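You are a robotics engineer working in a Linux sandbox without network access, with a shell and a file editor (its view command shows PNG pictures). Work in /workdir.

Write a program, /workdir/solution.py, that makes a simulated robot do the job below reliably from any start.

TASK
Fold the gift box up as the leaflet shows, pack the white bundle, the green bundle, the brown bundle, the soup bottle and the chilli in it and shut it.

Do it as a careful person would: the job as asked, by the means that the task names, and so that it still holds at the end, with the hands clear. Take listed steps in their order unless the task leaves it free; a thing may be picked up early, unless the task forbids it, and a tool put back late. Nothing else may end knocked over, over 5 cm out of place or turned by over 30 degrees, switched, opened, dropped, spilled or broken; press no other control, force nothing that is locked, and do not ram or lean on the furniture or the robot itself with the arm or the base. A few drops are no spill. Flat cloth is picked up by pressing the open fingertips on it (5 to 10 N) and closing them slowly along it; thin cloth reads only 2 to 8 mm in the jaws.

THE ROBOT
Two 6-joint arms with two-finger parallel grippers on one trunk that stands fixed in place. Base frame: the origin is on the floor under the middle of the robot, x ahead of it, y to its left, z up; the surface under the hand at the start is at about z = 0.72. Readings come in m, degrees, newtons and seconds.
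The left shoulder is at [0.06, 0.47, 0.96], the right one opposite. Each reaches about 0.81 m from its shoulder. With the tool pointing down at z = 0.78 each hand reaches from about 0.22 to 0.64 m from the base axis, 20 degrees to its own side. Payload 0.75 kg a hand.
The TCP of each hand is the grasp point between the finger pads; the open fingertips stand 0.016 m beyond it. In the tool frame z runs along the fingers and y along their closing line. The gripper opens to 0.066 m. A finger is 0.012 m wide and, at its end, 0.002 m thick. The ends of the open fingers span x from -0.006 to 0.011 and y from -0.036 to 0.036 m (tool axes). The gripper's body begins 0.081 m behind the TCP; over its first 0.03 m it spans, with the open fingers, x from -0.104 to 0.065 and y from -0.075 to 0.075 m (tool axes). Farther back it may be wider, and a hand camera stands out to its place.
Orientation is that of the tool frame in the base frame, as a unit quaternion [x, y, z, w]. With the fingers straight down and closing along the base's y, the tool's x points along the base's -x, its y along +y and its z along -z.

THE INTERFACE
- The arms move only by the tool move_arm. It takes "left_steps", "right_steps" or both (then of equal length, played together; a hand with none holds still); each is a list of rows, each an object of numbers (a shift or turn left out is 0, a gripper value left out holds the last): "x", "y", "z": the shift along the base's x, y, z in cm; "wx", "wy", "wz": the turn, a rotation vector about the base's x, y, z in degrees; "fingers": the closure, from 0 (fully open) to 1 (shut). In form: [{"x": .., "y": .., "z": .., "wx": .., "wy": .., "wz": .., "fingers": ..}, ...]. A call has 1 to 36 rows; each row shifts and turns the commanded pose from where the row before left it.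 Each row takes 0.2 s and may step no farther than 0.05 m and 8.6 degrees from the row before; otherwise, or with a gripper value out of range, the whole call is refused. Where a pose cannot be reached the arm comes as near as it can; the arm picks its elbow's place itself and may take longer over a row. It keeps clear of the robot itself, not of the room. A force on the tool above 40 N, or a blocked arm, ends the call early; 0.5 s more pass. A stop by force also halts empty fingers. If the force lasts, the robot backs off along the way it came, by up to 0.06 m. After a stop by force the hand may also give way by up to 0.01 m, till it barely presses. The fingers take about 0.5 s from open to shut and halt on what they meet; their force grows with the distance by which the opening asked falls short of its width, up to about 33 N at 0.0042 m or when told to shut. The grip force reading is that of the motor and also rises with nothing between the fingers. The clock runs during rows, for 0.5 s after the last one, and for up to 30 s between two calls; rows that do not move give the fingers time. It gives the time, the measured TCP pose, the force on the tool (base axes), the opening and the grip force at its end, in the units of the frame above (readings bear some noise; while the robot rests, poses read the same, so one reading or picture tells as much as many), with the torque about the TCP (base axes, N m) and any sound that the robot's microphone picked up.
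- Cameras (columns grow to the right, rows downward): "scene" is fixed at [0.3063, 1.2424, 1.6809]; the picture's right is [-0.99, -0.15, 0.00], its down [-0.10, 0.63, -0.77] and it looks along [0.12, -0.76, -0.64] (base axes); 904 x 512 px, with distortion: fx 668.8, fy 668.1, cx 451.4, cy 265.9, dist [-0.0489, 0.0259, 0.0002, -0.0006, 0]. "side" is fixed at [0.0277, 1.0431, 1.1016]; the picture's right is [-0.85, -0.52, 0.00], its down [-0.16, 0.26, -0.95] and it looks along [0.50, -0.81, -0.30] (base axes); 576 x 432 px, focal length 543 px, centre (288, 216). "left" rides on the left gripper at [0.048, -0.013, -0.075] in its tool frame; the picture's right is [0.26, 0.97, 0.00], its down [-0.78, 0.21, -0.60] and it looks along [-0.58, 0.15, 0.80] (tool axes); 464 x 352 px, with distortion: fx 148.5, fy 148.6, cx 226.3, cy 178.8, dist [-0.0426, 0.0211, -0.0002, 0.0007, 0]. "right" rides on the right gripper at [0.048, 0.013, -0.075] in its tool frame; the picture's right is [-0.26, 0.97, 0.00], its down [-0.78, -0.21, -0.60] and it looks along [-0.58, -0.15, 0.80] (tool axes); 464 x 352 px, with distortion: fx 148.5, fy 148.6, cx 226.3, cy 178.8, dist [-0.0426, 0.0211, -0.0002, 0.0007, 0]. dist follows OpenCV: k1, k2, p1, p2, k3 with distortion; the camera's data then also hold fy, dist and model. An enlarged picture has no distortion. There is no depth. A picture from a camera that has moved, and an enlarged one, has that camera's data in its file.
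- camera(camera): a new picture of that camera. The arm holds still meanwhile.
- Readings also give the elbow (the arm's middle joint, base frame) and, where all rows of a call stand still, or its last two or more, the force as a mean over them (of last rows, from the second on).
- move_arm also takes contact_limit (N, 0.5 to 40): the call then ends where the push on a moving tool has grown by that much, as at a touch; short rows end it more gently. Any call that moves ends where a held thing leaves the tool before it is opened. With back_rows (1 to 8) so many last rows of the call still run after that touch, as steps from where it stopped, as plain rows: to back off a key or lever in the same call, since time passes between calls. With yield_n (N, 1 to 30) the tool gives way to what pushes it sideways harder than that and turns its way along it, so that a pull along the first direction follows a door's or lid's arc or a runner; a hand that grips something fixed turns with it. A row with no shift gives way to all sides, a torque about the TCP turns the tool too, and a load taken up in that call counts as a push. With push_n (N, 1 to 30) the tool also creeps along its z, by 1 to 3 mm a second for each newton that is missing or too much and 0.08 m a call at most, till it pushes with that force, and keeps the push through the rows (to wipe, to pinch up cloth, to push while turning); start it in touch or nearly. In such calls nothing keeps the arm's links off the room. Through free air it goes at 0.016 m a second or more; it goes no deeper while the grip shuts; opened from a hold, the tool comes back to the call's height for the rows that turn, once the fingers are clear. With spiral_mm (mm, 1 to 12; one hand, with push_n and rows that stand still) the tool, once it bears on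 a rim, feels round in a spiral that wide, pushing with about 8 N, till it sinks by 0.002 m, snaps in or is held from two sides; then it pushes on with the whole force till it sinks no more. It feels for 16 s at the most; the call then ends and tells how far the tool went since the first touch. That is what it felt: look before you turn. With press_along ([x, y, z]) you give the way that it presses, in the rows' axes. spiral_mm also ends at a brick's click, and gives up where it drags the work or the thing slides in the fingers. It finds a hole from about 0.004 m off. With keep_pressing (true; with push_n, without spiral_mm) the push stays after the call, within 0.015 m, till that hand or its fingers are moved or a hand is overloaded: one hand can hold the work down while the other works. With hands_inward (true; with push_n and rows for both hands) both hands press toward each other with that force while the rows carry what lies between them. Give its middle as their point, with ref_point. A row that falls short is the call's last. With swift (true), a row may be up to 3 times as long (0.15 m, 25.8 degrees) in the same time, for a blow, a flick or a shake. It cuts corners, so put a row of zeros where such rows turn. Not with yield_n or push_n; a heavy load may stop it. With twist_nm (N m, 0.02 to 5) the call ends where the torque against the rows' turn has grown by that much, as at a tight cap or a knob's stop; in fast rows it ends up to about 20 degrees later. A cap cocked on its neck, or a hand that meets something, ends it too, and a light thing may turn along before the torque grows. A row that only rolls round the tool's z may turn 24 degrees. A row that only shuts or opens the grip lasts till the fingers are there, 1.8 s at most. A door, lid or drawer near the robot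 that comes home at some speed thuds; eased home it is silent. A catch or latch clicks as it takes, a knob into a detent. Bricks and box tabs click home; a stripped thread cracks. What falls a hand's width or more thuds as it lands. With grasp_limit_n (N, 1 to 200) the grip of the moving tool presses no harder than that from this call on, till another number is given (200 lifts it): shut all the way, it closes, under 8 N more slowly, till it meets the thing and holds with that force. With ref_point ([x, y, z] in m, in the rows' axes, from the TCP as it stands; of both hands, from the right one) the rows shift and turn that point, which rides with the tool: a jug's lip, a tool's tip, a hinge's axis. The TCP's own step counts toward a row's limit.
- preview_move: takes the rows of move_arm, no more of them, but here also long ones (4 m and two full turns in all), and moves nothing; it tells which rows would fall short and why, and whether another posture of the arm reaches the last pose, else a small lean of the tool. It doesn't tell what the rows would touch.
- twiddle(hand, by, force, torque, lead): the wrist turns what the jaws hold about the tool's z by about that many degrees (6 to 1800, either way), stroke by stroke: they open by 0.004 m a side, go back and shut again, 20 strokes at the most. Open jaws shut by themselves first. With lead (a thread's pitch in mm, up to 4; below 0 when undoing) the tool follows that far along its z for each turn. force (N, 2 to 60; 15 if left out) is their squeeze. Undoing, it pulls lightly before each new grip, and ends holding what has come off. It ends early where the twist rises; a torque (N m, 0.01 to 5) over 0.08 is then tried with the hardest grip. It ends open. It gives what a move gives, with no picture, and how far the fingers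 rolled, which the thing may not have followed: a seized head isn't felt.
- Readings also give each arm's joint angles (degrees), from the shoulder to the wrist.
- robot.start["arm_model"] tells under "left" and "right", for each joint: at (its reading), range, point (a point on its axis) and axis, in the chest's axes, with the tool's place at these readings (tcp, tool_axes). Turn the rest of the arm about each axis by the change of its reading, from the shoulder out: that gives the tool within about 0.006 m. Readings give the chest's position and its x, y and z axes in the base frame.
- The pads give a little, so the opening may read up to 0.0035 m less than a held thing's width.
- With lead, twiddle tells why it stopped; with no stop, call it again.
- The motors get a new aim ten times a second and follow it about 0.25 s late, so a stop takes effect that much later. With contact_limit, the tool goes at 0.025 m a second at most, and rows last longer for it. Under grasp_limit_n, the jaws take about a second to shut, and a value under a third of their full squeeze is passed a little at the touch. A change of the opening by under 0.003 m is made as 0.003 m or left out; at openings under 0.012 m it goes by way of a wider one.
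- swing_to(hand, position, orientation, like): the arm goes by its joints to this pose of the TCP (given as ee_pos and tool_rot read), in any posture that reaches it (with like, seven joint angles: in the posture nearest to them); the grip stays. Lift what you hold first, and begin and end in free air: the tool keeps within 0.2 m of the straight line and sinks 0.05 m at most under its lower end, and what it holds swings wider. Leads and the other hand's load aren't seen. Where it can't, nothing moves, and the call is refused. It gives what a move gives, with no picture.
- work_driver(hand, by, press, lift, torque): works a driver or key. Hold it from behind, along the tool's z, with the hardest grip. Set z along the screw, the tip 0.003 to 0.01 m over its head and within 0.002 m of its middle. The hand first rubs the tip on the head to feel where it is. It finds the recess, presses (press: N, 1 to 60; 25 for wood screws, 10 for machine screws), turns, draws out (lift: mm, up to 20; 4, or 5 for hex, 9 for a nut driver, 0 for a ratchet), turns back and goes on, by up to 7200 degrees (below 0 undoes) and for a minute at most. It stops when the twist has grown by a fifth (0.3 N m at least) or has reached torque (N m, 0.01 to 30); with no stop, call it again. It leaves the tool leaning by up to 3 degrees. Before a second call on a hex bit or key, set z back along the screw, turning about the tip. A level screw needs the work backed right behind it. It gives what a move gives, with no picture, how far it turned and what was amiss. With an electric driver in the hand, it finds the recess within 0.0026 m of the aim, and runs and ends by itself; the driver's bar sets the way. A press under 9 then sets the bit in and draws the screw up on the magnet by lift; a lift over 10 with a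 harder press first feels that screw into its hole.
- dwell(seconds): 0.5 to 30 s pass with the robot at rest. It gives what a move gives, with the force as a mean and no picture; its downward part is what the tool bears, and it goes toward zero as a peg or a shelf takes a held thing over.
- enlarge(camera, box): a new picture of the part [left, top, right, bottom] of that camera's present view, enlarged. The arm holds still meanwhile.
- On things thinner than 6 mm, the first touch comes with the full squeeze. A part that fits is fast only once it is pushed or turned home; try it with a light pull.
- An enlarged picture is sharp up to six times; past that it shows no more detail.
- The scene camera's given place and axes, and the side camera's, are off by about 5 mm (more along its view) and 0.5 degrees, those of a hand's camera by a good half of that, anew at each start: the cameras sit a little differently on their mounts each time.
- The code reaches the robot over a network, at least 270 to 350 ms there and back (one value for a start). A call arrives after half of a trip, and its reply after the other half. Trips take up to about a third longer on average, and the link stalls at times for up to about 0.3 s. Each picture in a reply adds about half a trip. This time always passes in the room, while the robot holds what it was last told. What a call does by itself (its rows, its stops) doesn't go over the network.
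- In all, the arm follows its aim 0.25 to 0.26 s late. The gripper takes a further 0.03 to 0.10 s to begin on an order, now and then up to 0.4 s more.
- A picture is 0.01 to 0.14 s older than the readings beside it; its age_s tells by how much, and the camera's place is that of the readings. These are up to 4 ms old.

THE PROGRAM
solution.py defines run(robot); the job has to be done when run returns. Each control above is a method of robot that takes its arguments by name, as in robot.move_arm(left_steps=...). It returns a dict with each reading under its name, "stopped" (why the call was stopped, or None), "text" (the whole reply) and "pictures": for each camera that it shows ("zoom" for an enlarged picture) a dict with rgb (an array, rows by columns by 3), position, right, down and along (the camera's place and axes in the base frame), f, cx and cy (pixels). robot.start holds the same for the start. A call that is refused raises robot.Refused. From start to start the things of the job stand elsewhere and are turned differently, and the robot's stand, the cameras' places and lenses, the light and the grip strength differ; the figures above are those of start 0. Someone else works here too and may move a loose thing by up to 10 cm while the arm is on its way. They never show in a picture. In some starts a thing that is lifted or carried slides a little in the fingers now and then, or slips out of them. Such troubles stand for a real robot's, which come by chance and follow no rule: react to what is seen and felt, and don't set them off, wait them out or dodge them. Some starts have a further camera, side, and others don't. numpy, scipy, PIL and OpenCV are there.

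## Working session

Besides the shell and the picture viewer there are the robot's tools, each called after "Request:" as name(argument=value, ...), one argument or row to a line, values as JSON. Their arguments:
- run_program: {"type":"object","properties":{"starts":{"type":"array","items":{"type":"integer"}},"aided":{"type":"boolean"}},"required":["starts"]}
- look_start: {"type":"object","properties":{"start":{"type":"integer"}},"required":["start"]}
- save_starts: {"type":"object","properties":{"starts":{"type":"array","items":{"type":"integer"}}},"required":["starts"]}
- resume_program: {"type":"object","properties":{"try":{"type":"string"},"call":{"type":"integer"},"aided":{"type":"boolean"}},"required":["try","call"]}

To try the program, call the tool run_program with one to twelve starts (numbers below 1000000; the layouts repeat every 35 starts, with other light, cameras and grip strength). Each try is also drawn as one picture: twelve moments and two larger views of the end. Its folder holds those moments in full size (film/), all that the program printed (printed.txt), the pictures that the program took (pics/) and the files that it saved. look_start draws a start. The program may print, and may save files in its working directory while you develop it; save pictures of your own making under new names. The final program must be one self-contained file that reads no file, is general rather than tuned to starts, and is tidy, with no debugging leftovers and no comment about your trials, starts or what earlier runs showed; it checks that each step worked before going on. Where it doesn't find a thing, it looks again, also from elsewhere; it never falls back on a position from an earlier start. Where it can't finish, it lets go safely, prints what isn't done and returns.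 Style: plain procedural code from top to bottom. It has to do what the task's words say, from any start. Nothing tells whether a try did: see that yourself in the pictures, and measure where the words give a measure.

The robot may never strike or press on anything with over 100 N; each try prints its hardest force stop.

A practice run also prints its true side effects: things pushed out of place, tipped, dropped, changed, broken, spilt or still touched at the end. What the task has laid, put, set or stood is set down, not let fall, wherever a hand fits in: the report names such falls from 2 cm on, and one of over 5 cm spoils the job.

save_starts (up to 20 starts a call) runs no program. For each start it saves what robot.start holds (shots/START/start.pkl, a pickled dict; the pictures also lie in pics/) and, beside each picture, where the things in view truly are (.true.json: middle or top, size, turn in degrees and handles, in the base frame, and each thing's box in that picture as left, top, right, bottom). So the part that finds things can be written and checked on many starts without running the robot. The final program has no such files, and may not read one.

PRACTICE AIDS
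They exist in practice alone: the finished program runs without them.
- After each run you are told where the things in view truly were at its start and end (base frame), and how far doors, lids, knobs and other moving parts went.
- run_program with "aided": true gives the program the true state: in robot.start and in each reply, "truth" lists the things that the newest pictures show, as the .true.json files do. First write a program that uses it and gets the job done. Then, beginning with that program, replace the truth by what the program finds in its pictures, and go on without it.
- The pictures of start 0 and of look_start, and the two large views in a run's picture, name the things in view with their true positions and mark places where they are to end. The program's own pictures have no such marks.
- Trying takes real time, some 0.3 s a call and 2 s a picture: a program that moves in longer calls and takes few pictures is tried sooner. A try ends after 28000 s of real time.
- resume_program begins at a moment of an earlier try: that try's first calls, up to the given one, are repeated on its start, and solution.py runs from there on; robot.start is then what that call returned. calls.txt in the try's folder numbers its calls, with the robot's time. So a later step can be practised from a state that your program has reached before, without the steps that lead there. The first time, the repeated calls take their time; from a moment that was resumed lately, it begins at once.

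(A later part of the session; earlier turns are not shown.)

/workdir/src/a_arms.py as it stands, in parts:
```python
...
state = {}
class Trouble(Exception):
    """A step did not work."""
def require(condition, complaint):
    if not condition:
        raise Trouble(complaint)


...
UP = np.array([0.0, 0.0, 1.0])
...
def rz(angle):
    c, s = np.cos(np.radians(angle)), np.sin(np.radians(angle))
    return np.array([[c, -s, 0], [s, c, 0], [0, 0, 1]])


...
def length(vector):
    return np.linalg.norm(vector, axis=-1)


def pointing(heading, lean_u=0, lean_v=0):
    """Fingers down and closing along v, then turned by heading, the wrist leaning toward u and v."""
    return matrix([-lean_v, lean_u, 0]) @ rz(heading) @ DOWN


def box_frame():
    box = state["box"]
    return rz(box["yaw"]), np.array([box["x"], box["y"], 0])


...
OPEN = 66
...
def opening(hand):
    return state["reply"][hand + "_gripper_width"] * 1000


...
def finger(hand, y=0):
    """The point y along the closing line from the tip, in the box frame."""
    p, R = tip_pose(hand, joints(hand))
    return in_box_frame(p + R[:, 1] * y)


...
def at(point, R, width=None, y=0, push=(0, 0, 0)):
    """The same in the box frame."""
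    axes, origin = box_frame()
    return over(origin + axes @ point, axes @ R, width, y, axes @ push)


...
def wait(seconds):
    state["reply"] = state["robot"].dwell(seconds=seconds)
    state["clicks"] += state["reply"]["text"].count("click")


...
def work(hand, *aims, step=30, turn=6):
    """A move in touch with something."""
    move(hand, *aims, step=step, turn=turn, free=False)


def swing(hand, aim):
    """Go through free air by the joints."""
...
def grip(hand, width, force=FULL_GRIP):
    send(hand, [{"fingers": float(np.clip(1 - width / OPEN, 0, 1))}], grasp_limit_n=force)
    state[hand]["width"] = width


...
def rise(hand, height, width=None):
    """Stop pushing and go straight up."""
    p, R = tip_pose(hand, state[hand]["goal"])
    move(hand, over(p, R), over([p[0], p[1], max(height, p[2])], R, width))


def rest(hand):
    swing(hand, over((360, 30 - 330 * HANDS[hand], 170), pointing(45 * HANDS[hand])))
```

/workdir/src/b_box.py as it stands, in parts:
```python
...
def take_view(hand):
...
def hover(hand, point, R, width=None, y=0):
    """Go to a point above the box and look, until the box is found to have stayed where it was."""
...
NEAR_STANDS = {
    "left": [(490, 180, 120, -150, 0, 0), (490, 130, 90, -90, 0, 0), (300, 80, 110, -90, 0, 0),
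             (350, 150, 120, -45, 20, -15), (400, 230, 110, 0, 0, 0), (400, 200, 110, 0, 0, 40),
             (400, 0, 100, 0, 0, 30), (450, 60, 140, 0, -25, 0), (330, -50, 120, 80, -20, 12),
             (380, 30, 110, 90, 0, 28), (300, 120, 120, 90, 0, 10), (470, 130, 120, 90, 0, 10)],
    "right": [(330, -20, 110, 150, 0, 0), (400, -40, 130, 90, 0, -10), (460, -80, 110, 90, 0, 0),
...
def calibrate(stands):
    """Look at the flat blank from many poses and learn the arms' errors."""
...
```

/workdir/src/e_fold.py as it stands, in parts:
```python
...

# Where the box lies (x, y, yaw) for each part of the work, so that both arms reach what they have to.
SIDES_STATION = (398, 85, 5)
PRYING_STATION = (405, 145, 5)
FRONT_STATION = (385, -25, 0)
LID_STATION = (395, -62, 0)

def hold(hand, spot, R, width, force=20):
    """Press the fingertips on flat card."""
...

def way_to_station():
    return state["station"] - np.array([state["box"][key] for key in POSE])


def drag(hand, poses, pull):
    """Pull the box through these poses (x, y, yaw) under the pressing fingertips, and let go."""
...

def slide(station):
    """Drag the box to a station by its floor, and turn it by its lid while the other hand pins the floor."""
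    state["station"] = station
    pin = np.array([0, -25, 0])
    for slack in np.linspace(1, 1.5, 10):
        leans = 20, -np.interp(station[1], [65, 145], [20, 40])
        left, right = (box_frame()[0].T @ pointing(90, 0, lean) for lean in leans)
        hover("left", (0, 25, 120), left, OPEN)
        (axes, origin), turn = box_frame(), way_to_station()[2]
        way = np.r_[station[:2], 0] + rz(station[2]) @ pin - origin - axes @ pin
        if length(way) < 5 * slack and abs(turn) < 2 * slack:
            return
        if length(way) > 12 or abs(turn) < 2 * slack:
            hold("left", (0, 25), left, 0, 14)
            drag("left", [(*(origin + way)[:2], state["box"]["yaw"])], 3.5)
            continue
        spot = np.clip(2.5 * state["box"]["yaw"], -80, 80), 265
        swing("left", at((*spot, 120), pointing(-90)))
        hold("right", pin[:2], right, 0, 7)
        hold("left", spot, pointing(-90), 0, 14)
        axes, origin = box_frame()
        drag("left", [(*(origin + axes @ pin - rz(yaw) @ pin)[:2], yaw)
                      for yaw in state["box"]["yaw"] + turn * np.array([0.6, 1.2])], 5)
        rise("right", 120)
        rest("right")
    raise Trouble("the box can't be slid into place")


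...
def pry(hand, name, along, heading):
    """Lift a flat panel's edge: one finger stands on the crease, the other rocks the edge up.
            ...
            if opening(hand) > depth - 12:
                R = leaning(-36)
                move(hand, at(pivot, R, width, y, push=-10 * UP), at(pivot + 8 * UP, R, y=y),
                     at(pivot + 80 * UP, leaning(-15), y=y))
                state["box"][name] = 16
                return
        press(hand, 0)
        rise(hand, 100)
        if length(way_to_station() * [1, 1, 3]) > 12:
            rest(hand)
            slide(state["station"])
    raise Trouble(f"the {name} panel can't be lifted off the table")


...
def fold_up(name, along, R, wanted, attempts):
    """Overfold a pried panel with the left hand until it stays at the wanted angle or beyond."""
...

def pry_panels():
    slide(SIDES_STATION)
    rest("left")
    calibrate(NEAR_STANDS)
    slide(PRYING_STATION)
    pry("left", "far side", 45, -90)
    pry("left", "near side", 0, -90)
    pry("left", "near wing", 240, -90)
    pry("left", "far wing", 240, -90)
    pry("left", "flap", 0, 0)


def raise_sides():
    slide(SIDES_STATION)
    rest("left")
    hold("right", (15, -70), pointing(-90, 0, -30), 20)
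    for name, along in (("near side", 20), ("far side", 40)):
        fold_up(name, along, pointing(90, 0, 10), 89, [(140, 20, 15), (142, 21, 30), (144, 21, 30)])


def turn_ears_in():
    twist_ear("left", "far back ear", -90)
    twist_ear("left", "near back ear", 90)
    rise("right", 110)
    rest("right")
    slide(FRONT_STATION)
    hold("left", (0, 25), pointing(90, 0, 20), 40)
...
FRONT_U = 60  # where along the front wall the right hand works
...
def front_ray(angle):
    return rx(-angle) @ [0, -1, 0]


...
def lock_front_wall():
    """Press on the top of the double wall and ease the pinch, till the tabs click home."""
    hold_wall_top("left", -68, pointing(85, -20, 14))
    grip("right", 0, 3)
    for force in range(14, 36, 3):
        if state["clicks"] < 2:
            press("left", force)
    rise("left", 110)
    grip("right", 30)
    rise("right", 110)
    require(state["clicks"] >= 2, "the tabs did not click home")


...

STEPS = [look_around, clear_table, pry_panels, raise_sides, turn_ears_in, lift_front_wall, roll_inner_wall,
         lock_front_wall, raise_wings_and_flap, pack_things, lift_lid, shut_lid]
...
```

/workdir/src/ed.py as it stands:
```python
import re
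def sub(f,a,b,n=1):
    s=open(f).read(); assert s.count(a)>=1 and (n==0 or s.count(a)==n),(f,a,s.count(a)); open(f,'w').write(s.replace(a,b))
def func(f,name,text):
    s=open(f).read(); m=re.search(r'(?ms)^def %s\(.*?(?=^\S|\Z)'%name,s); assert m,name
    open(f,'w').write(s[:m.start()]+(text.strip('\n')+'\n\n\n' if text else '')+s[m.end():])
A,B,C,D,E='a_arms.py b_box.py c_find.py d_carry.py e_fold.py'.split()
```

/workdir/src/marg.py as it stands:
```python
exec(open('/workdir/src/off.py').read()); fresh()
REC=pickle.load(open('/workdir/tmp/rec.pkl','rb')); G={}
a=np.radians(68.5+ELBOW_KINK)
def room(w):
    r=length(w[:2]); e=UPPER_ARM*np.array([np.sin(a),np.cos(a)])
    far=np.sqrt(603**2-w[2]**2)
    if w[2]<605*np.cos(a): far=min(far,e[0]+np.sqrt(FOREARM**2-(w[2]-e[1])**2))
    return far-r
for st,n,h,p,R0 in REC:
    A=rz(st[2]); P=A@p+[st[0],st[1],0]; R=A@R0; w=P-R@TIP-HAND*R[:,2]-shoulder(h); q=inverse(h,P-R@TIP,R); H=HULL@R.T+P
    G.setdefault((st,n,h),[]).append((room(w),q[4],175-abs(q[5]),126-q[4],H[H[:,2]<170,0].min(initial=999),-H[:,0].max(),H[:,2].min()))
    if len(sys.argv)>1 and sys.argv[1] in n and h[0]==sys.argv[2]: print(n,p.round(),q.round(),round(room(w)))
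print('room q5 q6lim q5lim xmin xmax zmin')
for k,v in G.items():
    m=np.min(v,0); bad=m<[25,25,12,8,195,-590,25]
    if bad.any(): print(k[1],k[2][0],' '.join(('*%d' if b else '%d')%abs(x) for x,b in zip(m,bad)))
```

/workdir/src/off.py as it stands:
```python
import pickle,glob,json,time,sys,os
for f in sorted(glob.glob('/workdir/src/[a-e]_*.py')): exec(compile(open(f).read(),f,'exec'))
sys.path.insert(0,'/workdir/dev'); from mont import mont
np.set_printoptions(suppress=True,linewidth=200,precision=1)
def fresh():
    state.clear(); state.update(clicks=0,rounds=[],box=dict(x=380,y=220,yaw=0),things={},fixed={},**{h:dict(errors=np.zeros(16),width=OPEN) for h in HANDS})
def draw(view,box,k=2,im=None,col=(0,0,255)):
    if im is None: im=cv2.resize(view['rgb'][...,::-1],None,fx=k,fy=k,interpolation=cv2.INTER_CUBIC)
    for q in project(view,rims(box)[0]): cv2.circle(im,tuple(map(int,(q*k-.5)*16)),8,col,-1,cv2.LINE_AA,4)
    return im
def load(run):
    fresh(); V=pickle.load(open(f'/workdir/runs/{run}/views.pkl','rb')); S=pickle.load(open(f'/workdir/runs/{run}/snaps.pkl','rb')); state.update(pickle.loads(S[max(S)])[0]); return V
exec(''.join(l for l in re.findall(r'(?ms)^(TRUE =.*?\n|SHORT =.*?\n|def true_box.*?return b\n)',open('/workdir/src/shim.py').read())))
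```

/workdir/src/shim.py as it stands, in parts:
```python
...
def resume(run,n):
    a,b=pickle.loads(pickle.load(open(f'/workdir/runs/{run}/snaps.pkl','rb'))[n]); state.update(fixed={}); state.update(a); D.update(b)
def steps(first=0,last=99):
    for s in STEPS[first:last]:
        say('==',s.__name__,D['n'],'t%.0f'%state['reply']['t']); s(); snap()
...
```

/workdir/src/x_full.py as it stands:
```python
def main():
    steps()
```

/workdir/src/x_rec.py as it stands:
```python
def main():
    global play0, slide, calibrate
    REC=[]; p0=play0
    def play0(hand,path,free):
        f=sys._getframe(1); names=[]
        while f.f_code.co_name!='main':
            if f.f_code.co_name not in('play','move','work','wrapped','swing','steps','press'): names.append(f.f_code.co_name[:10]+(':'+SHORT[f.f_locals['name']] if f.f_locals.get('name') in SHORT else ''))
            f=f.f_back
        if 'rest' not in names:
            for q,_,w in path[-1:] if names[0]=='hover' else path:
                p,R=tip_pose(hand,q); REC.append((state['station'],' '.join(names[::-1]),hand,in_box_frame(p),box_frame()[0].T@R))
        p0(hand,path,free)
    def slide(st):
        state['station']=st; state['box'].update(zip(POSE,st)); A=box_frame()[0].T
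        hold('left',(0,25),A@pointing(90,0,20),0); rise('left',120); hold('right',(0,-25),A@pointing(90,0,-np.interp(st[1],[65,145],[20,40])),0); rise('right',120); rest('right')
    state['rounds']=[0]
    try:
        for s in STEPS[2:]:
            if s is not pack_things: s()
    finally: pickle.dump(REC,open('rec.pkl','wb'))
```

```bash
cd /workdir/src && python3 - <<'EOF'
from ed import *
func(E,'pry_panels','')
func(E,'raise_sides','''
def raise_sides():
    slide(SIDES_STATION)
    rest("left")
    calibrate(NEAR_STANDS)
    slide(PRYING_STATION)
    pry("left", "far side", 45, -90)
    pry("left", "near side", 0, -90)
    slide(SIDES_STATION)
    rest("left")
    hold("right", (15, -70), pointing(-90, 0, -30), 20)
    for name, along in (("near side", 20), ("far side", 40)):
        fold_up(name, along, pointing(90, 0, 10), 89, [(140, 20, 15), (142, 21, 30), (144, 21, 30)])
''')
sub(E,'''    rest("left")
    hold("right", (-40''','''    pry("left", "far wing", 240, -90)
    pry("left", "near wing", 240, -90)
    pry("left", "flap", 0, 0)
    rest("left")
    hold("right", (-40''')
sub(E,'clear_table, pry_panels, raise_sides,','clear_table, raise_sides,')
sub(E,'[65, 145], [20, 40]','[50, 145], [20, 42]')
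EOF
sed -i "s/\[65,145\],\[20,40\]/[50,145],[20,42]/" x_rec.py; ./mk x_rec.py; python3 dry.py 9; python3 marg.py; ./mk x_full.py; time python3 dry.py 0 1 2 3 4 5 6 7 8 9 10 11 12 13 14 15 16 17 18 19| cut -c1-60
```

```text
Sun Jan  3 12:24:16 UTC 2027
9 DONE 304 t872 {'x': 399, 'y': 111, 'yaw': 15, 'Fr': 0, 'To': 0, 'In': 0, 'Ba': 0, 'FS': 0, 'FFE': 0, 'NS': 0, 'NBE': 0, 'NFE': 0}
room q5 q6lim q5lim xmin xmax zmin
raise_side slide hold r *4 35 106 83 332 482 26
raise_side slide rise r *4 35 106 81 332 482 26
raise_side pry:FS hover l 47 76 119 49 999 *611 188
raise_side pry:FS l *23 27 116 52 384 *621 52
raise_side pry:NS l 103 32 119 50 *184 422 52
raise_side:NS fold_up:NS push_over:NS l 150 27 26 79 *190 439 80
raise_side:FS fold_up:FS push_over:FS l 46 43 47 62 347 *597 80
turn_ears_ twist_ear:FFE r *22 61 61 53 383 574 126
lock_front hold_wall_ hover l 47 54 *11 71 216 356 166
lock_front hold_wall_ l 45 47 *8 72 200 356 109
lock_front rise l 45 47 *8 71 200 356 109
raise_wing pry:FW hover l 47 76 116 49 999 *595 188
raise_wing pry:FW l *22 25 114 52 372 *605 50
raise_wing pry:NW l 126 26 112 52 *184 417 50
raise_wing hold r *24 38 38 78 279 430 34
raise_wing:NW fold_up:NW push_over:NW l 199 *21 46 83 204 442 80
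raise_wing:FW rise r *24 38 36 74 279 429 34
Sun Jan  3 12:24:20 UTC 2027
0 DONE 523 t1308 {'x': 428, 'y': 296, 'yaw': -25, 'Fr': 0, '
1 DONE 524 t1297 {'x': 391, 'y': 119, 'yaw': 34, 'Fr': 0, 'T
2 DONE 491 t1218 {'x': 309, 'y': 153, 'yaw': 11, 'Fr': 0, 'T
3 DONE 522 t1295 {'x': 444, 'y': 152, 'yaw': 18, 'Fr': 0, 'T
4 DONE 490 t1199 {'x': 382, 'y': 235, 'yaw': 6, 'Fr': 0, 'To
5 DONE 522 t1299 {'x': 365, 'y': 239, 'yaw': -19, 'Fr': 0, '
6 DONE 516 t1267 {'x': 362, 'y': 225, 'yaw': 11, 'Fr': 0, 'T
7 DONE 522 t1291 {'x': 378, 'y': 171, 'yaw': -6, 'Fr': 0, 'T
8 DONE 507 t1279 {'x': 403, 'y': 135, 'yaw': -14, 'Fr': 0, '
9 DONE 475 t1182 {'x': 399, 'y': 111, 'yaw': 15, 'Fr': 0, 'T
10 DONE 542 t1345 {'x': 427, 'y': 309, 'yaw': 25, 'Fr': 0, '
11 DONE 492 t1237 {'x': 418, 'y': 134, 'yaw': -30, 'Fr': 0, 
12 DONE 507 t1251 {'x': 347, 'y': 157, 'yaw': 0, 'Fr': 0, 'T
13 DONE 525 t1291 {'x': 381, 'y': 266, 'yaw': 14, 'Fr': 0, '
14 DONE 524 t1306 {'x': 360, 'y': 316, 'yaw': 21, 'Fr': 0, '
15 DONE 489 t1202 {'x': 420, 'y': 267, 'yaw': 4, 'Fr': 0, 'T
16 DONE 526 t1302 {'x': 383, 'y': 340, 'yaw': 12, 'Fr': 0, '
17 DONE 505 t1259 {'x': 376, 'y': 231, 'yaw': 26, 'Fr': 0, '
18 DONE 492 t1234 {'x': 366, 'y': 159, 'yaw': 23, 'Fr': 0, '
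19 DONE 543 t1343 {'x': 350, 'y': 230, 'yaw': 16, 'Fr': 0, '
real	1m24.914s
user	1m23.151s
sys	0m0.384s
```

```bash
cd /workdir/src && python3 - <<'EOF'
from ed import *
sub(E,'''# Where the box lies (x, y, yaw) for each part of the work, so that both arms reach what they have to.
SIDES_STATION = (398, 85, 5)
PRYING_STATION = (405, 145, 5)
FRONT_STATION = (385, -25, 0)
LID_STATION = (395, -62, 0)''','''# Where the box lies for each part of the work, so that both arms reach what they have to:
# x, y, yaw and how far the yaw may be off.
SIDES_STATION = (398, 85, 5, 2.5)
PRYING_STATION = (405, 145, 5, 9)
FRONT_STATION = (385, -25, 0, 2)
LID_STATION = (395, -62, 0, 2.5)''')
func(E,'way_to_station','')
func(E,'slide','''
def slide(station):
    """Drag the box to a station by its floor, and turn it by its lid while the other hand pins the floor."""
    x, y, yaw, tolerance = state["station"] = station
    pin = np.array([0, -25, 0])
    for slack in np.linspace(1, 1.5, 10):
        left, right = (box_frame()[0].T @ pointing(90, 0, lean) for lean in (20, -np.interp(y, [50, 145], [20, 42])))
        hover("left", (0, 25, 120), left, OPEN)
        (axes, origin), turn = box_frame(), yaw - state["box"]["yaw"]
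        way = np.array([x, y, 0]) + rz(yaw) @ pin - origin - axes @ pin
        if length(way) < 5 * slack and abs(turn) < tolerance * slack:
            return
        if length(way) > 12 or abs(turn) < tolerance * slack:
            hold("left", (0, 25), left, 0, 14)
            drag("left", [(*(origin + way)[:2], state["box"]["yaw"])], 3.5)
            continue
        spot = np.clip(2.5 * state["box"]["yaw"], -80, 80), 265
        swing("left", at((*spot, 120), pointing(-90)))
        hold("right", pin[:2], right, 0, 7)
        hold("left", spot, pointing(-90), 0, 14)
        axes, origin = box_frame()
        drag("left", [(*(origin + axes @ pin - rz(angle) @ pin)[:2], angle)
                      for angle in state["box"]["yaw"] + turn * np.array([0.6, 1.2])], 5)
        rise("right", 120)
        rest("right")
    raise Trouble("the box can't be slid into place")
''')
sub(E,'''        if length(way_to_station() * [1, 1, 3]) > 12:
            rest(hand)
            slide(state["station"])
''','''        rest("right")
        slide(state["station"])
''')
sub(E,'pointing(85, -20, 14)','pointing(75, -20, 14)')
EOF
cat > x_in.py <<'EOF'
def main():
    resume('049_start10',484); state['station']=FRONT_STATION; state.setdefault('searches',0)
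    steps(5)
    for p,R in (((0,-150,150),pointing(90,0,-10)),((0,-200,90),pointing(90,0,-30)),((0,-60,200),pointing(90,0,10))):
        swing('right',at(p,R,OPEN)); take_view('right')
    rest('right')
EOF
./mk x_rec.py; python3 dry.py 9; python3 marg.py | grep lock; ./mk x_in.py
```

```text
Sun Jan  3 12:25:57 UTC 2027
9 DONE 304 t872 {'x': 399, 'y': 111, 'yaw': 15, 'Fr': 0, 'To': 0, 'In': 0, 'Ba': 0, 'FS': 0, 'FFE': 0, 'NS': 0, 'NBE': 0, 'NFE': 0}
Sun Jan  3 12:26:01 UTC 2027
```

Request:
resume_program(
  try="049_start10",
  call=484,
  aided=true,
)

```text
start 10: the program ran to its end; ended at 1186 s after 15 calls; force stops 0; side effects: gift box is still touched; gift box front is still touched; gift box inner is still touched; picture: runs/061_start10/film.png
truly, at the start (base frame, m): gift box middle [0.427, 0.309, 0.721], turned 25.0 degrees; white bundle middle [0.28, -0.221, 0.73], turned 15.0 degrees; gift box inside top [0.426, 0.31, 0.723], turned 25.0 degrees; green bundle middle [0.405, 0.035, 0.73], turned 3.0 degrees; brown bundle middle [0.552, 0.058, 0.73], turned -78.0 degrees; soup bottle middle [0.384, -0.113, 0.732], turned -160.0 degrees; chilli middle [0.536, -0.145, 0.733], turned 108.0 degrees; gift box left front ear middle [0.357, 0.157, 0.721], turned to -0.0 degrees (shut 90.0, open 0.0); gift box left side middle [0.311, 0.254, 0.721], turned to 0.0 degrees (shut 90.0, open 0.0); gift box front wall middle [0.473, 0.211, 0.721], turned to -0.0 degrees (shut 90.0, open 0.0); gift box wall top middle [0.486, 0.184, 0.721], turned to -0.0 degrees (shut 90.0, open 0.0); gift box inner wall middle [0.498, 0.157, 0.721], turned to -0.0 degrees (shut 90.0, open 0.0); gift box left back ear middle [0.265, 0.351,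 0.721], turned to 0.0 degrees (shut 90.0, open 0.0); gift box back wall middle [0.38, 0.407, 0.721], turned to -0.0 degrees (shut 90.0, open 0.0); gift box right front ear middle [0.588, 0.266, 0.721], turned to -0.0 degrees (shut 90.0, open 0.0); gift box right side middle [0.542, 0.363, 0.721], turned to 0.0 degrees (shut 90.0, open 0.0)
truly, at the end (base frame, m): gift box middle [0.378, -0.006, 0.721], turned 1.0 degrees; white bundle middle [0.315, -0.522, 0.73], turned 90.0 degrees; gift box inside top [0.378, -0.004, 0.723], turned 1.0 degrees; green bundle middle [0.494, -0.525, 0.73], turned 90.0 degrees; brown bundle middle [0.371, -0.401, 0.73], turned -44.0 degrees; soup bottle middle [0.373, -0.52, 0.732], turned -90.0 degrees; chilli middle [0.434, -0.522, 0.733], turned -162.0 degrees; gift box right front ear middle [0.451, -0.083, 0.748], turned to 89.5 degrees (shut 90.0, open 0.0); gift box front wall middle [0.38, -0.088, 0.748], turned to 88.4 degrees (shut 90.0, open 0.0); gift box inner wall middle [0.379, -0.073, 0.757], turned to 117.8 degrees (shut 90.0, open 0.0); gift box back wall middle [0.375, 0.102, 0.721], turned to 0.0 degrees (shut 90.0, open 0.0); gift box wall top middle [0.379, -0.087, 0.777], turned to 34.5 degrees (shut 90.0, open 0.0); gift box right side middle [0.479, -0.004, 0.748], turned to 90.2 degrees (shut 90.0, open 0.0); gift box right back ear middle [0.448, 0.078, 0.748], turned to 82.4 degrees (shut 90.0, open 0.0); gift box left back ear middle [0.304, 0.074, 0.748], turned to 83.8 degrees (shut 90.0, open 0.0); gift box left side middle [0.276, -0.008, 0.748], turned to 90.0 degrees (shut 90.0, open 0.0)
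truly, parts that move: gift box left front ear turns from 90 (shut) to 0 (open) degrees: -0 at the start, -70.7 to 155.5 on the way, 83.3 at the end; gift box left side turns from 90 (shut) to 0 (open) degrees: 0 at the start, 0 to 158.5 on the way, 90 at the end; gift box front wall turns from 90 (shut) to 0 (open) degrees: -0 at the start, -0.1 to 90.5 on the way, 88.4 at the end; gift box wall top turns from 90 (shut) to 0 (open) degrees: -0 at the start, -0.2 to 97.5 on the way, 34.5 at the end; gift box inner wall turns from 90 (shut) to 0 (open) degrees: -0 at the start, -0 to 117.8 on the way, 117.8 at the end; gift box left back ear turns from 90 (shut) to 0 (open) degrees: 0 at the start, -70.7 to 157.4 on the way, 83.8 at the end; gift box back wall turns from 90 (shut) to 0 (open) degrees: -0 at the start, -0.8 to -0 on the way, 0 at the end; gift box right front ear turns from 90 (shut) to 0 (open) degrees: -0 at the start, -77 to 152.7 on the way, 89.5 at the end
```

```bash
cd /workdir; N=170 dev/last | grep -v "pry:2[0-9]" | cut -c1-140
```

```text
/workdir/runs/061_start10
== roll_inner_wall 484 t1143
485 roll_inne:3 R(60 -64 49.2) e(0 6 3) f(0 -1 -5) w52.8 [381,-3,2,t0] Fr90 To47 In42 FS87 FBE82 FFE91 NS88 NBE84
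486 roll_inne:10 R(63 -64 11.3) e(3 0 4) f(0 1 -8) w40.9 To98 In46 FS90 NS90
487 roll_inne:13 R(61 -62 5.2) e(1 -1 -2) f(0 1 -6) w45.2 Fr88 To96 In42 FFE90
488 roll_inne:14 R(58 -71 3.3) e(-2 8 -4) f(0 -1 2) w31.0 [378,-5,1,t0] To41 In110
489 roll_inne:15 R(58 -71 3.3) e(-2 8 -4) f(0 -1 2) w31.0 [378,-6,1,t0] To40 In111
FAIL 499 Trouble('the inner wall did not fold down') steps:1510 roll_inner_wall:1261 require:25 To34 In118
```

```bash
cd /workdir/runs; for d in 049_start10 050_start10 051_start10 052_start10; do echo $d; grep -A12 -m1 "roll_inn" $d/out.txt | cut -c1-130;  sed -n '/^def roll_inner_wall/,/^def /p' $d/solution.py | sed -n '4,16p' | cut -c1-150| grep -v "^$"; done; grep -n "def main" -A22 052_start10/solution.py | cut -c1-190
```

```text
049_start10
050_start10
051_start10
052_start10
1460:def main():
1461-    resume('049_start10',484); D['cheat']=('box',)
1462-    def ray(angle):
1463-        return rx(-angle) @ [0, -1, 0]
1464-    top = np.array([FRONT_U, -81.5, 54.7])
1465-    R = pointing(0, 0, -25)
1466-    work("right", at(top + 35 * ray(95), R, 0, push=1.5 * ray(190)),
1467-         at(top + 35 * ray(110), R, 52, 26, push=2 * ray(200)))
1468-    work("right", *[at(top + 36 * ray(a), R, y=26, push=3 * ray(a + 90)) for a in np.linspace(120, 177, 6)], step=6)
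1469-    for zs in ((52,46,40,34),(28,22),(16,10,5)):
1470-        aims=[]
1471-        for z in zs:
1472-            width = np.interp(z, [30, 55], [39, 50])
1473-            aims.append(at((FRONT_U, -45, z), pointing(0, 0, np.interp(z, [20, 55], [0, -25])), width, width / 2, push=-4*UP))
1474-        work("right", *aims, step=4)
1475-    work("right", at((FRONT_U, -84, 5), pointing(0), 24, -12, push=-2*UP), step=2)
1476-    work("right", at((FRONT_U, -84, 5), pointing(0), 10, -5, push=-2*UP), step=2)
1477-    grip('right',0)
1478-    for _ in range(3):
1479-        wait(2); show('right')
1480-    state["box"].update({"front": 90, "top": 78, "inner": 101, "far side": 89, "near side": 89,
1481-                         "far front ear": 90, "near front ear": 90})
1482-    R = pointing(90, -20, 8)
```

```bash
cd /workdir/runs; for d in 050_start10 051_start10 052_start10; do echo $d; head -14 $d/out.txt | cut -c1-110; done; grep -A14 "def main" 051_start10/solution.py | tail -9| cut -c1-190; grep -B1 -A8 "^485" 049_start10/out.txt | cut -c1-110; ls 061_start10/film 061_start10/pics | head -30
```

```text
050_start10
485 main:6 R(58 -85 87.6) e(-2 8 2) f(-1 0 -1) w59.7 [381,-3,2,t0] Fr65 To2 In16 FS86 FBE82 FFE86 NS88 NBE84
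486 main:15 R(59 -72 35.7) e(-1 -6 -8) f(0 0 1) w59.7 Fr58 To1
487 main:15 R(60 -76 27.3) e(0 -7 -6) f(0 1 -1) w35.4 Fr71 In15 FFE87 NS87
488 main:15 R(61 -84 26.4) e(1 -6 -5) f(0 1 0) w15.9 Fr80 In12 FFE88
489 main:16 R(60 -82 26.5) e(0 -4 -5) f(0 1 0) w4.9 [381,-4,2,t0] Fr90 FFE90
490 main:17 R(60 -82 26.6) e(0 -4 -5) f(0 1 0) w4.9 
491 main:18 R(60 -82 26.5) e(0 -5 -5) f(0 1 3) w4.9 
492 main:19 R(60 -82 26.5) e(0 -5 -5) f(0 1 3) w4.9 
493 main:20 R(61 -81 27.1) e(1 -4 -5) f(0 1 3) w20.0 Fr82 FFE89
494 main:21 R(64 -74 25.9) e(4 1 19) f(4 4 -18) w21.5 Fr90 To-6 In8 FFE90
495 main:22 R(68 -79 25.9) e(8 -4 19) f(3 5 -18) w5.2 [383,-2,3,t0] To-9 In3
496 main:24 R(68 -79 25.9) e(8 -4 19) f(3 5 -18) w5.2 
497 main:24 R(68 -79 25.9) e(8 -4 19) f(3 5 -18) w5.2 
498 main:24 R(68 -79 25.9) e(8 -4 19) f(3 4 -18) w5.2 
051_start10
485 main:6 R(59 -85 81.5) e(-1 9 5) f(0 0 -3) w55.7 [381,-3,2,t0] Fr90 To9 In27 FS86 FBE82 FFE90 NS88 NBE84 NF
486 main:15 R(61 -67 42.5) e(1 -2 -3) f(-1 0 -2) w55.7 To60 In38 FS87 FFE92
487 main:15 R(61 -69 31.7) e(1 -1 -2) f(1 1 -4) w32.8 Fr88 To95 In37 FS90 FFE90 NS90
488 main:15 R(59 -77 29.1) e(-1 2 -2) f(0 -1 -1) w18.3 [380,-4,1,t0] Fr89 To97 In63
489 main:16 R(59 -77 29.2) e(-1 1 -2) f(0 -1 -1) w17.4 To95 In65
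490 main:17 R(59 -77 29.2) e(-1 1 -2) f(0 -1 -1) w17.4 In66
491 main:18 R(59 -77 29.1) e(-1 0 -3) f(1 1 1) w17.4 To94 In67
492 main:19 R(60 -77 29.2) e(0 0 -3) f(1 1 0) w17.1 [380,-4,2,t0] To93 In68
493 main:20 R(60 -75 30.4) e(0 2 -2) f(1 1 0) w21.7 Fr90 To91 In62
494 main:21 R(65 -73 20.8) e(5 2 14) f(3 3 -15) w22.3 To96 In61
495 main:22 R(65 -74 20.8) e(5 1 14) f(3 3 -14) w21.5 To95 In64
496 main:24 R(65 -73 20.7) e(5 2 14) f(3 3 -14) w21.2 To94 In66
497 main:24 R(66 -73 20.9) e(6 2 14) f(3 3 -14) w20.9 [381,-3,2,t0] To93 In67
498 main:24 R(66 -73 20.9) e(6 2 14) f(3 3 -14) w20.6 To92
052_start10
485 main:6 R(59 -84 82.4) e(-1 10 6) f(0 0 -4) w52.2 [381,-3,2,t0] Fr90 To9 In28 FS86 FBE82 FFE90 NS88 NBE84 N
486 main:8 R(59 -63 48.1) e(-1 6 3) f(0 -1 -4) w52.5 To49 In42 FS87 FFE91
487 main:14 R(60 -64 30.1) e(0 1 0) f(0 0 -4) w41.2 To82 In44 FS89 FFE93 NS89 NFE92
488 main:14 R(61 -65 21.5) e(1 0 0) f(0 0 -4) w38.6 To95 In43 FS90 FFE92 NS90
489 main:14 R(63 -65 6.8) e(3 0 2) f(1 1 -6) w39.1 To97 In49 FFE91 NFE91
490 main:15 R(63 -71 5.1) e(3 1 0) f(0 0 -3) w26.7 Fr89 To96 In64 FFE90 NFE90
491 main:16 R(63 -77 5.4) e(3 2 0) f(0 0 -2) w13.3 Fr90 To70 In105
492 main:17 R(63 -79 5.2) e(3 0 0) f(-1 0 -2) w8.7 To71 In109
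493 main:19 R(63 -79 5.2) e(3 0 0) f(-1 0 -2) w8.7 
494 main:19 R(63 -79 5.2) e(3 0 0) f(-1 0 -2) w8.7 
495 main:19 R(63 -79 5.2) e(3 0 0) f(-1 0 -2) w8.7 
496 main:23 R(63 -79 5.1) e(0 0 0) f(1 1 -7) w8.7 To72 In108
500 main:27 L(-61 -48 17.0) e(-1 28 -39) f(0 -1 0) w0.0 To74 In107
501 main:31 R(63 -79 5.0) e(0 0 0) f(1 1 -7) w8.7 In106
    work("right", at(top + 36 * ray(95), R, 0, push=1.5 * ray(190)),
         at(top + 36 * ray(110), R, 56, 28, push=2 * ray(200)))
    for lo,hi in((120,177),(180,210),(213,245)):
        aims = []
        for a in np.linspace(lo, hi, 8):
            point = top + np.interp(a, [120, 180, 245], [37, 42, 26]) * ray(a)
            width = 56 if a<178 else min(56,point[1] + 84 + np.interp(a, [180, 210], [14, 2]))
            R = pointing(0, 0, np.interp(a, [180, 240], [-25, 0]))
            aims.append(at(point, R, width, width / 2, push=np.interp(a,[120,245],[3,6]) * ray(a + 90)[2] * UP))
484 roll_fron:13 R(58 -82 93.2) e(-2 3 0) f(0 0 0) w0.0 [381,-3,2,t0] Fr79 To8 In25 FS86 FFE88 NS88
485 roll_fron:16 R(58 -61 47.4) e(-2 6 2) f(0 0 -5) w56.0 Fr90 To47 In44 FS87 FFE91
486 ! ['stopped in row 13 (right hand): the held thing left the tool; the commanded pose is now the measured o
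487 roll_fron:25 R(63 -70 20.2) e(3 0 3) f(0 0 -3) w27.8 To98 In54 FS90 FFE90 NS90
488 roll_fron:26 R(63 -70 19.9) e(3 4 8) f(1 1 -7) w27.8 To97
489 roll_fron:27 R(64 -72 20.2) e(4 2 8) f(1 1 -6) w20.9 [382,-2,2,t0] Fr89 To96 In64
FAIL 499 Trouble('the inner wall did not fold down') steps:1449 roll_front_wall:1200 require:25 [383,-1,2,t0] 
061_start10/film:
00_0s.png
01_40s.png
02_78s.png
03_129s.png
04_187s.png
05_269s.png
06_387s.png
07_533s.png
08_737s.png
09_870s.png
10_1033s.png
11_1186s.pngls: cannot access '061_start10/pics': No such file or directory
```

```bash
cd /workdir/src && python3 - <<'EOF'
from ed import *
func(E,'roll_inner_wall','''
def roll_inner_wall():
    """Open the fingers to push the inner wall over the ears and down, then pinch both walls at the foot.

    The pinch jams if it is too high, or so low that the wall's edge catches on the pad.
    """
    def lowered(z):
        share, width = np.interp(z, [20, 55], [0, 1]), np.interp(z, [30, 55], [41, 50])
        return at((FRONT_U, -43, z), pointing(0, 6 - 6 * share, -25 * share), width, width / 2, push=-4 * UP)

    def pinched(z, width, force=0):
        return at((FRONT_U, -84, z), pointing(0, 6), width, -width / 2, push=-force * UP)

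    R, top = pointing(0, 0, -25), np.array([FRONT_U, -81.5, 54.7])
    work("right", at(top + 35 * front_ray(95), R, 0, push=1.5 * front_ray(190)),
         *[at(top + 35 * front_ray(a), R, 52, 26, push=a / 60 * front_ray(a + 90)) for a in range(110, 180, 11)],
         lowered(52), step=6)
    for depth in (12.5, 17, 9, 21):
        work("right", *map(lowered, (42, 30, 20)), step=4)
        for z in range(18, -2, -2):
            if finger("right")[2] > depth:
                work("right", lowered(z))
        z = finger("right")[2] - 4
        work("right", pinched(z, 30, 1), pinched(z, 10), step=2)
        grip("right", 0)
        for _ in range(3):
            if opening("right") > 11:
                wait(2)
        if opening("right") < 12:
            break
        work("right", pinched(z + 5, 42), step=2)
    require(7 < opening("right") < 12, "the inner wall did not fold down")
    state["fixed"] = {"front": 90, "top": 78, "inner": 102, "far side": 90, "near side": 90,
                      "far front ear": 90, "near front ear": 90}
    state["box"].update(state["fixed"])
''')
EOF
./mk x_in.py
```

```text
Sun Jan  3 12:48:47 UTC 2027
```

Request:
resume_program(
  try="049_start10",
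  call=484,
  aided=true,
)

```text
start 10: the program ran to its end; ended at 1963 s after 389 calls; force stops 0; side effects: none; picture: runs/062_start10/film.png
truly, at the start (base frame, m): gift box middle [0.427, 0.309, 0.721], turned 25.0 degrees; white bundle middle [0.28, -0.221, 0.73], turned 15.0 degrees; gift box inside top [0.426, 0.31, 0.723], turned 25.0 degrees; green bundle middle [0.405, 0.035, 0.73], turned 3.0 degrees; brown bundle middle [0.552, 0.058, 0.73], turned -78.0 degrees; soup bottle middle [0.384, -0.113, 0.732], turned -160.0 degrees; chilli middle [0.536, -0.145, 0.733], turned 108.0 degrees; gift box left front ear middle [0.357, 0.157, 0.721], turned to -0.0 degrees (shut 90.0, open 0.0); gift box left side middle [0.311, 0.254, 0.721], turned to 0.0 degrees (shut 90.0, open 0.0); gift box front wall middle [0.473, 0.211, 0.721], turned to -0.0 degrees (shut 90.0, open 0.0); gift box wall top middle [0.486, 0.184, 0.721], turned to -0.0 degrees (shut 90.0, open 0.0); gift box inner wall middle [0.498, 0.157, 0.721], turned to -0.0 degrees (shut 90.0, open 0.0); gift box left back ear middle [0.265, 0.351, 0.721], turned to 0.0 degrees (shut 90.0, open 0.0); gift box back wall middle [0.38, 0.407, 0.721], turned to -0.0 degrees (shut 90.0, open 0.0); gift box right front ear middle [0.588, 0.266, 0.721], turned to -0.0 degrees (shut 90.0, open 0.0); gift box right side middle [0.542, 0.363, 0.721], turned to 0.0 degrees (shut 90.0, open 0.0)
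truly, at the end (base frame, m): gift box middle [0.389, -0.066, 0.721], turned 0.0 degrees; white bundle middle [0.389, -0.121, 0.734], turned -179.0 degrees; gift box inside top [0.389, -0.065, 0.723], turned 0.0 degrees; green bundle middle [0.387, -0.08, 0.733], turned -180.0 degrees; brown bundle middle [0.371, -0.401, 0.73], turned -44.0 degrees; soup bottle middle [0.373, -0.52, 0.732], turned -90.0 degrees; chilli middle [0.434, -0.522, 0.733], turned -162.0 degrees; gift box right back ear middle [0.461, 0.016, 0.748], turned to 82.2 degrees (shut 90.0, open 0.0); gift box right side middle [0.49, -0.066, 0.748], turned to 90.2 degrees (shut 90.0, open 0.0); gift box lid flap middle [0.387, 0.23, 0.742], turned to 67.2 degrees (shut 90.0, open 0.0); gift box wall top middle [0.389, -0.145, 0.775], turned to 80.5 degrees (shut 90.0, open 0.0); gift box left back ear middle [0.316, 0.015, 0.748], turned to 83.6 degrees (shut 90.0, open 0.0); gift box back wall middle [0.388, 0.042, 0.721], turned to 0.0 degrees (shut 90.0, open 0.0); gift box right front ear middle [0.461, -0.144, 0.748], turned to 89.6 degrees (shut 90.0, open 0.0); gift box inner wall middle [0.389, -0.141, 0.75], turned to 98.6 degrees (shut 90.0, open 0.0); gift box front wall middle [0.389, -0.148, 0.748], turned to 89.5 degrees (shut 90.0, open 0.0)
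truly, parts that move: gift box left front ear turns from 90 (shut) to 0 (open) degrees: -0 at the start, -0 to 90.7 on the way, 89.6 at the end; gift box left side turns from 90 (shut) to 0 (open) degrees: 0 at the start, 0 to 90.1 on the way, 90.1 at the end; gift box front wall turns from 90 (shut) to 0 (open) degrees: -0 at the start, -0 to 90.5 on the way, 89.5 at the end; gift box wall top turns from 90 (shut) to 0 (open) degrees: -0 at the start, -0 to 97.8 on the way, 80.5 at the end; gift box inner wall turns from 90 (shut) to 0 (open) degrees: -0 at the start, -0 to 109.5 on the way, 98.6 at the end; gift box left back ear turns from 90 (shut) to 0 (open) degrees: 0 at the start, 0 to 83.8 on the way, 83.6 at the end; gift box back wall turns from 90 (shut) to 0 (open) degrees: -0 at the start, -0.4 to -0 on the way, 0 at the end; gift box right front ear turns from 90 (shut) to 0 (open) degrees: -0 at the start, -0 to 91.4 on the way, 89.6 at the end
```

```bash
cd /workdir; N=220 dev/last | grep -v "pry:2[0-9]" | cut -c1-130
```

```text
/workdir/runs/062_start10
== roll_inner_wall 484 t1143
485 roll_inne:13 R(60 -63 44.8) e(0 3 2) f(0 -1 -5) w49.0 [381,-3,2,t0] Fr90 To55 In43 FS87 FBE82 FFE91 NS88 NBE84 NFE90
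486 roll_inne:17 R(64 -64 21.0) e(4 -1 1) f(1 1 -6) w40.0 To95 FS90 NS90 NFE91
487 roll_inne:20 R(64 -64 20.8) e(4 -1 3) f(1 2 -8) w40.0 
488 roll_inne:20 R(64 -64 19.4) e(4 0 3) f(2 2 -9) w40.0 To97 In42 NFE90
489 roll_inne:20 R(64 -64 16.4) e(4 -1 2) f(2 2 -8) w40.3 To98 In44 FFE90
490 roll_inne:20 R(64 -64 15.6) e(4 0 4) f(2 2 -9) w40.3 
491 roll_inne:20 R(64 -64 12.3) e(4 0 2) f(2 2 -8) w40.6 In46
492 roll_inne:22 R(64 -76 9.8) e(4 3 1) f(0 0 -2) w15.9 Fr89 To75 In96
493 roll_inne:23 R(64 -79 9.9) e(4 0 2) f(0 1 -2) w8.4 Fr90 To71 In110
== lock_front_wall 493 t1160
497 hold_wall:4 see l 249/0.99 [-0.1 -0.7 -0.4] In102/109 To78/71
499 hold_wall:6 L(-66 -80 58.8) e(2 -1 5) f(0 -1 -7) w0.0 [382,-3,2,t0] In109
500 hold_wall:8 L(-66 -80 58.7) e(0 0 1) f(0 -1 -11) w0.0 To72
501 lock_fron:3 R(61 -78 10.0) e(4 -1 2) f(0 1 -2) w8.4 
502 lock_fron:6 L(-66 -80 58.6) e(0 0 1) f(0 -1 -15) w0.0 In108
503 lock_fron:6 L(-66 -79 58.6) e(0 1 1) f(0 0 -18) w0.0 
504 lock_fron:6 L(-66 -78 58.5) e(0 1 1) f(1 -1 -22) w0.0 To73 In107
505 lock_fron:6 L(-66 -78 58.3) e(0 0 1) f(0 -1 -24) w0.0 [382,-3,1,t0] To74 In106
506 lock_fron:6 L(-66 -78 57.9) e(0 0 1) f(0 -1 -27) w0.0 [382,-2,1,t0] To78 In103
507 ! ['heard: click, click']
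507 lock_fron:6 L(-66 -77 57.7) e(0 1 1) f(1 -1 -31) w0.0 To80 In101
509 lock_fron:8 R(60 -77 9.2) e(3 0 1) f(0 1 -1) w30.4 [381,-2,1,t0] In99
== raise_wings_and_flap 510 t1190
514 slide:6 see l 209/1.00 [ 0.5 -0.9  0.1] In102/99
517 hold:2 see l 206/1.00 [ 0.7 -0.9  0.1] In102/99
519 hold:4 L(1 26 5.4) e(1 1 2) f(0 -1 -2) w0.0 [382,-2,1,t0]
520 hold:5 L(1 26 5.3) e(0 0 1) f(0 -1 -15) w0.0 
521 drag:7 L(-2 27 5.0) e(-4 1 0) f(0 -3 -13) w0.0 [388,-59,1,t0]
522 drag:7 L(-1 26 5.3) e(-3 0 0) f(3 0 -13) w0.0 [389,-59,2,t0]
523 drag:8 L(0 25 5.5) e(2 -1 1) f(0 0 -1) w0.0 [390,-61,2,t0]
527 slide:6 see l 206/1.00 [-0.4 -1.5 -0.8] In102/99
530 pry:14 see l 233/0.99 [-1.2 -0.8 -0.9] 
533 pry:17 L(119 240 2.9) e(1 0 1) f(-1 0 0) w56.8 [391,-61,2,t0]
534 pry:18 L(120 239 2.7) e(1 0 1) f(0 0 -20) w57.1 [391,-61,1,t0]
535 pry:19 L(119 238 2.6) e(0 -1 1) f(0 0 -20) w50.5 [392,-62,1,t0]
541 pry:14 see l 364/1.00 [1.2 1.3 0.2] In102/99
544 pry:17 L(-119 241 1.4) e(0 1 0) f(0 -1 0) w56.8 [389,-61,2,t0]
545 pry:18 L(-118 241 1.2) e(1 0 1) f(0 0 -22) w56.5 
546 pry:19 L(-116 241 1.3) e(3 0 1) f(0 -1 -22) w52.2 
552 pry:14 see l 65/1.00 [-1.   0.2 -0.3] In102/99
555 pry:17 L(0 309 1.9) e(0 0 0) f(1 -1 -2) w56.8 [390,-61,2,t0] NW16
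556 pry:18 L(0 309 1.7) e(0 0 1) f(1 0 -22) w56.5 
557 pry:19 L(0 309 1.8) e(0 0 1) f(1 -1 -23) w51.9 [390,-59,2,t0]
565 hold:2 see r 189/1.00 [ 0.7 -0.2 -0.3] In102/99
567 hold:4 R(-39 177 5.5) e(1 2 2) f(0 -1 -1) w0.0 [390,-60,2,t0] Fl17
568 hold:5 R(-39 177 5.2) e(0 0 1) f(1 3 -23) w0.0 
571 fold_up:4 see l 93/1.00 [ 0.7 -0.3 -0.1] In102/99
574 push_over:17 L(-27 248 11.8) e(2 -2 1) f(0 0 -4) w65.5 [388,-63,1,t0] NW167
575 push_over:20 L(-26 248 8.5) e(2 -2 3) f(1 0 -11) w65.8 NW172
579 fold_up:9 see l 85/0.99 [-0.8  0.1 -0.8] In102/99
582 fold_up:4 see l 96/1.00 [ 0.9 -0.8 -0.4] In102/99
585 push_over:17 L(29 249 12.6) e(0 -1 2) f(1 -1 -6) w65.5 [389,-62,1,t0] FW166 NW93
586 push_over:20 L(28 249 8.6) e(0 -1 3) f(1 -1 -12) w65.8 FW172
590 fold_up:9 see l 111/1.00 [ 1.7 -0.3  0.5] In102/99
593 fold_up:4 see l 101/1.00 [-0.7  0.5  0.1] In102/99
596 push_over:17 L(60 233 27.6) e(0 2 -1) f(-1 -1 0) w66.1 [387,-63,1,t0] Fl131 FW93
600 fold_up:9 see l 92/1.00 [ 0.2 -0.2 -0.5] In102/99
== pack_things 602 t1414
602 plan right white bundle [ 316. -523.  270.] [270.   0.   0.] [ 391. -106.  361.]
606 look_at_t:4 spot white bundle [-4.9  1.7  0. ] 0.30@8
610 take:9 R(-81 -456 8.7) e(0 0 0) f(-1 0 2) w22.6 [388,-62,0,t0] Fl67
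614 bring:25 see r 59/0.91 [ 1.  -1.2  0.4] In102/99
617 set_down:6 R(-1 -40 12.5) e(-1 2 1) f(1 1 -1) w29.6 [389,-66,0,t0]
621 look_at_t:4 spot white bundle [0.6 0.7 0. ] 0.30@8
623 bring:32 see r 100/0.99 [-1.5 -1.4  0.1] In102/99
623 plan right green bundle [ 492. -528.  270.] [270.   0.   0.] [390. -81. 360.]
626 look_at_t:4 spot green bundle [-4.9 -1.3 -0.5] 0.30@8
630 take:9 R(101 -459 8.3) e(0 0 -1) f(0 0 1) w22.6 
634 bring:25 see r 61/0.94 [-0.3 -1.5  0.1] In102/99
637 set_down:6 R(1 -12 11.3) e(1 1 -1) f(1 0 0) w29.6 
641 look_at_t:4 spot green bundle [ 0.1 -0.3  0. ] -0.03@0
645 survey:9 spot green bundle [-4.9 -0.8 -0.5] 0.22@0
647 bring:32 see r 250/0.98 [-1.7 -2.2  0.3] In102/99
647 plan right green bundle [387. -82. 180.] [360.   0.   0.] [390. -82. 360.]
650 look_at_t:4 spot green bundle [ 0.6 -0.3  0. ] 0.01@0
654 take:9 R(4 -11 10.5) e(2 1 2) f(0 0 -1) w22.6 
658 bring:25 see r 57/0.92 [-1.8 -1.8  0.1] In102/99
661 set_down:6 R(0 -14 11.3) e(0 -1 -1) f(0 0 1) w29.6 
665 look_at_t:4 spot green bundle [ 0.1 -0.3 -0.5] -0.03@0
676 survey:9 spot green bundle [-1.9 -0.8 -1. ] 0.27@0
678 bring:32 see r 296/1.00 [ 0.2 -2.1 -0.3] In102/99 Fl63/67
678 plan right green bundle [384. -84. 180.] [360.   0.   0.] [392. -82. 360.]
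681 look_at_t:4 spot green bundle [ 0.6 -0.3 -0.5] 0.01@0
685 take:9 R(-4 -15 8.8) e(1 0 0) f(0 0 0) w22.6 
689 bring:25 see r 61/0.94 [-0.5 -1.9  0.1] In102/99
692 set_down:6 R(1 -13 11.0) e(1 0 -1) f(0 0 0) w29.6 
696 look_at_t:4 spot green bundle [ 0.1 -0.3 -0.5] -0.04@0
703 survey:9 spot green bundle [-1.4 -0.8 -1. ] 0.28@0
705 bring:32 see r 295/0.99 [-0.2 -2.6 -0.3] In102/99 Fl62/67
705 plan right green bundle [388. -82.   0.] [0. 0. 0.] [392. -82.  -0.]
708 look_at_t:4 spot green bundle [ 1.1 -0.3 -0.5] -0.03@0
712 survey:9 spot green bundle [-1.4 -0.8 -0.5] 0.28@0
712 plan right green bundle [388. -82.   0.] [0. 0. 0.] [392. -82.  -0.]
715 look_at_t:4 spot green bundle [ 0.1 -0.3 -0.5] 0.02@0
719 take:9 R(-1 -13 8.7) e(1 0 0) f(0 0 0) w22.6 
723 bring:25 see r 60/0.94 [-1.3 -1.7  0.2] In102/99
726 set_down:6 R(1 -13 12.5) e(1 0 0) f(0 1 -1) w29.6 
730 look_at_t:4 spot green bundle [ 0.1 -0.3  0. ] -0.03@0
743 survey:9 spot green bundle [-1.9 -0.3  0. ] 0.03@8
746 survey:9 spot green bundle [-5.9  0.2 -0.5] 0.11@0
748 bring:32 see r 186/1.00 [-3.  -0.1  0.2] In102/99 Fl62/67
748 plan right green bundle [385. -82. 180.] [360.   0.   0.] [389. -80. 360.]
751 look_at_t:4 spot green bundle [ 2.1 -0.3  0. ] -0.01@0
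761 survey:9 spot green bundle [-1.4 -0.3  0. ] 0.04@8
761 plan right green bundle [390. -82. 180.] [360.   0.   0.] [389. -80. 360.]
764 look_at_t:4 spot green bundle [ 0.1 -0.3  0. ] -0.01@0
771 survey:9 spot green bundle [-1.9 -0.3  0. ] 0.00@8
774 survey:9 spot green bundle [-5.4  0.2 -0.5] 0.11@0
774 plan right green bundle [386. -82.  -0.] [-0.  0.  0.] [389. -80.   0.]
777 look_at_t:4 spot green bundle [ 0.1 -0.3  0. ] -0.01@0
784 survey:9 spot green bundle [-4.9 -0.3 -0.5] 0.09@0
784 plan right green bundle [386. -82.  -0.] [-0.  0.  0.] [389. -80.   0.]
787 look_at_t:4 spot green bundle [ 0.6 -0.3  0. ] 0.01@0
791 take:9 R(4 -15 10.0) e(2 0 1) f(0 0 -1) w22.6 
795 bring:25 see r 61/0.91 [-0.8 -1.8  0.1] In102/99
798 set_down:6 R(0 -14 13.3) e(0 -1 1) f(1 1 -2) w29.6 
802 look_at_t:4 spot green bundle [ 0.6 -0.8  0. ] -0.01@0
806 survey:9 spot green bundle [-4.9 -0.3  0. ] 0.12@0
808 bring:32 see r 184/1.00 [-2.8  0.1  0.2] In102/99 Fl62/67
808 plan right green bundle [384. -83.   0.] [0. 0. 0.] [389. -80.   0.]
811 look_at_t:4 spot green bundle [ 0.6 -0.8  0. ] 0.01@0
815 take:9 R(0 -16 8.9) e(-1 1 0) f(0 0 0) w22.6 
819 bring:25 see r 60/0.94 [-2.2 -1.8  0.2] In102/99
822 set_down:6 R(1 -12 13.5) e(1 1 2) f(1 1 -2) w29.6 
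826 look_at_t:4 spot green bundle [ 1.1 -0.3  0.5] -0.02@0
830 survey:9 spot green bundle [-4.4 -0.8  0.5] 0.21@0
832 bring:32 see r 254/0.98 [-1.5 -2.5  0.3] In102/99 Fl62/67
832 plan right green bundle [384. -84.   0.] [0. 0. 0.] [390. -82.   0.]
835 look_at_t:4 spot green bundle [ 1.1 -0.3  0.5] -0.02@0
846 survey:9 spot green bundle [-1.9 -0.8  0. ] 0.25@0
846 plan right green bundle [387. -84.   0.] [0. 0. 0.] [390. -82.   0.]
849 look_at_t:4 spot green bundle [ 0.6 -0.8  0. ] 0.00@0
853 take:9 R(-1 -12 8.5) e(0 2 -1) f(-1 -1 1) w22.6 
857 bring:25 see r 58/0.95 [-1.7 -1.6  0.1] In102/99
860 set_down:6 R(0 -12 11.0) e(0 1 -1) f(0 0 0) w29.6 
864 look_at_t:4 spot green bundle [-0.4 -0.3  0.5] -0.04@0
871 survey:9 spot green bundle [-2.4 -1.3  0. ] 0.29@0
873 bring:32 see r 291/0.99 [-0.8 -2.6 -0.4] In102/99 Fl62/67
FAIL 873 Trouble("the green bundle can't be brought to its place") steps:1521 pack_things:1400 bring:1004 
```

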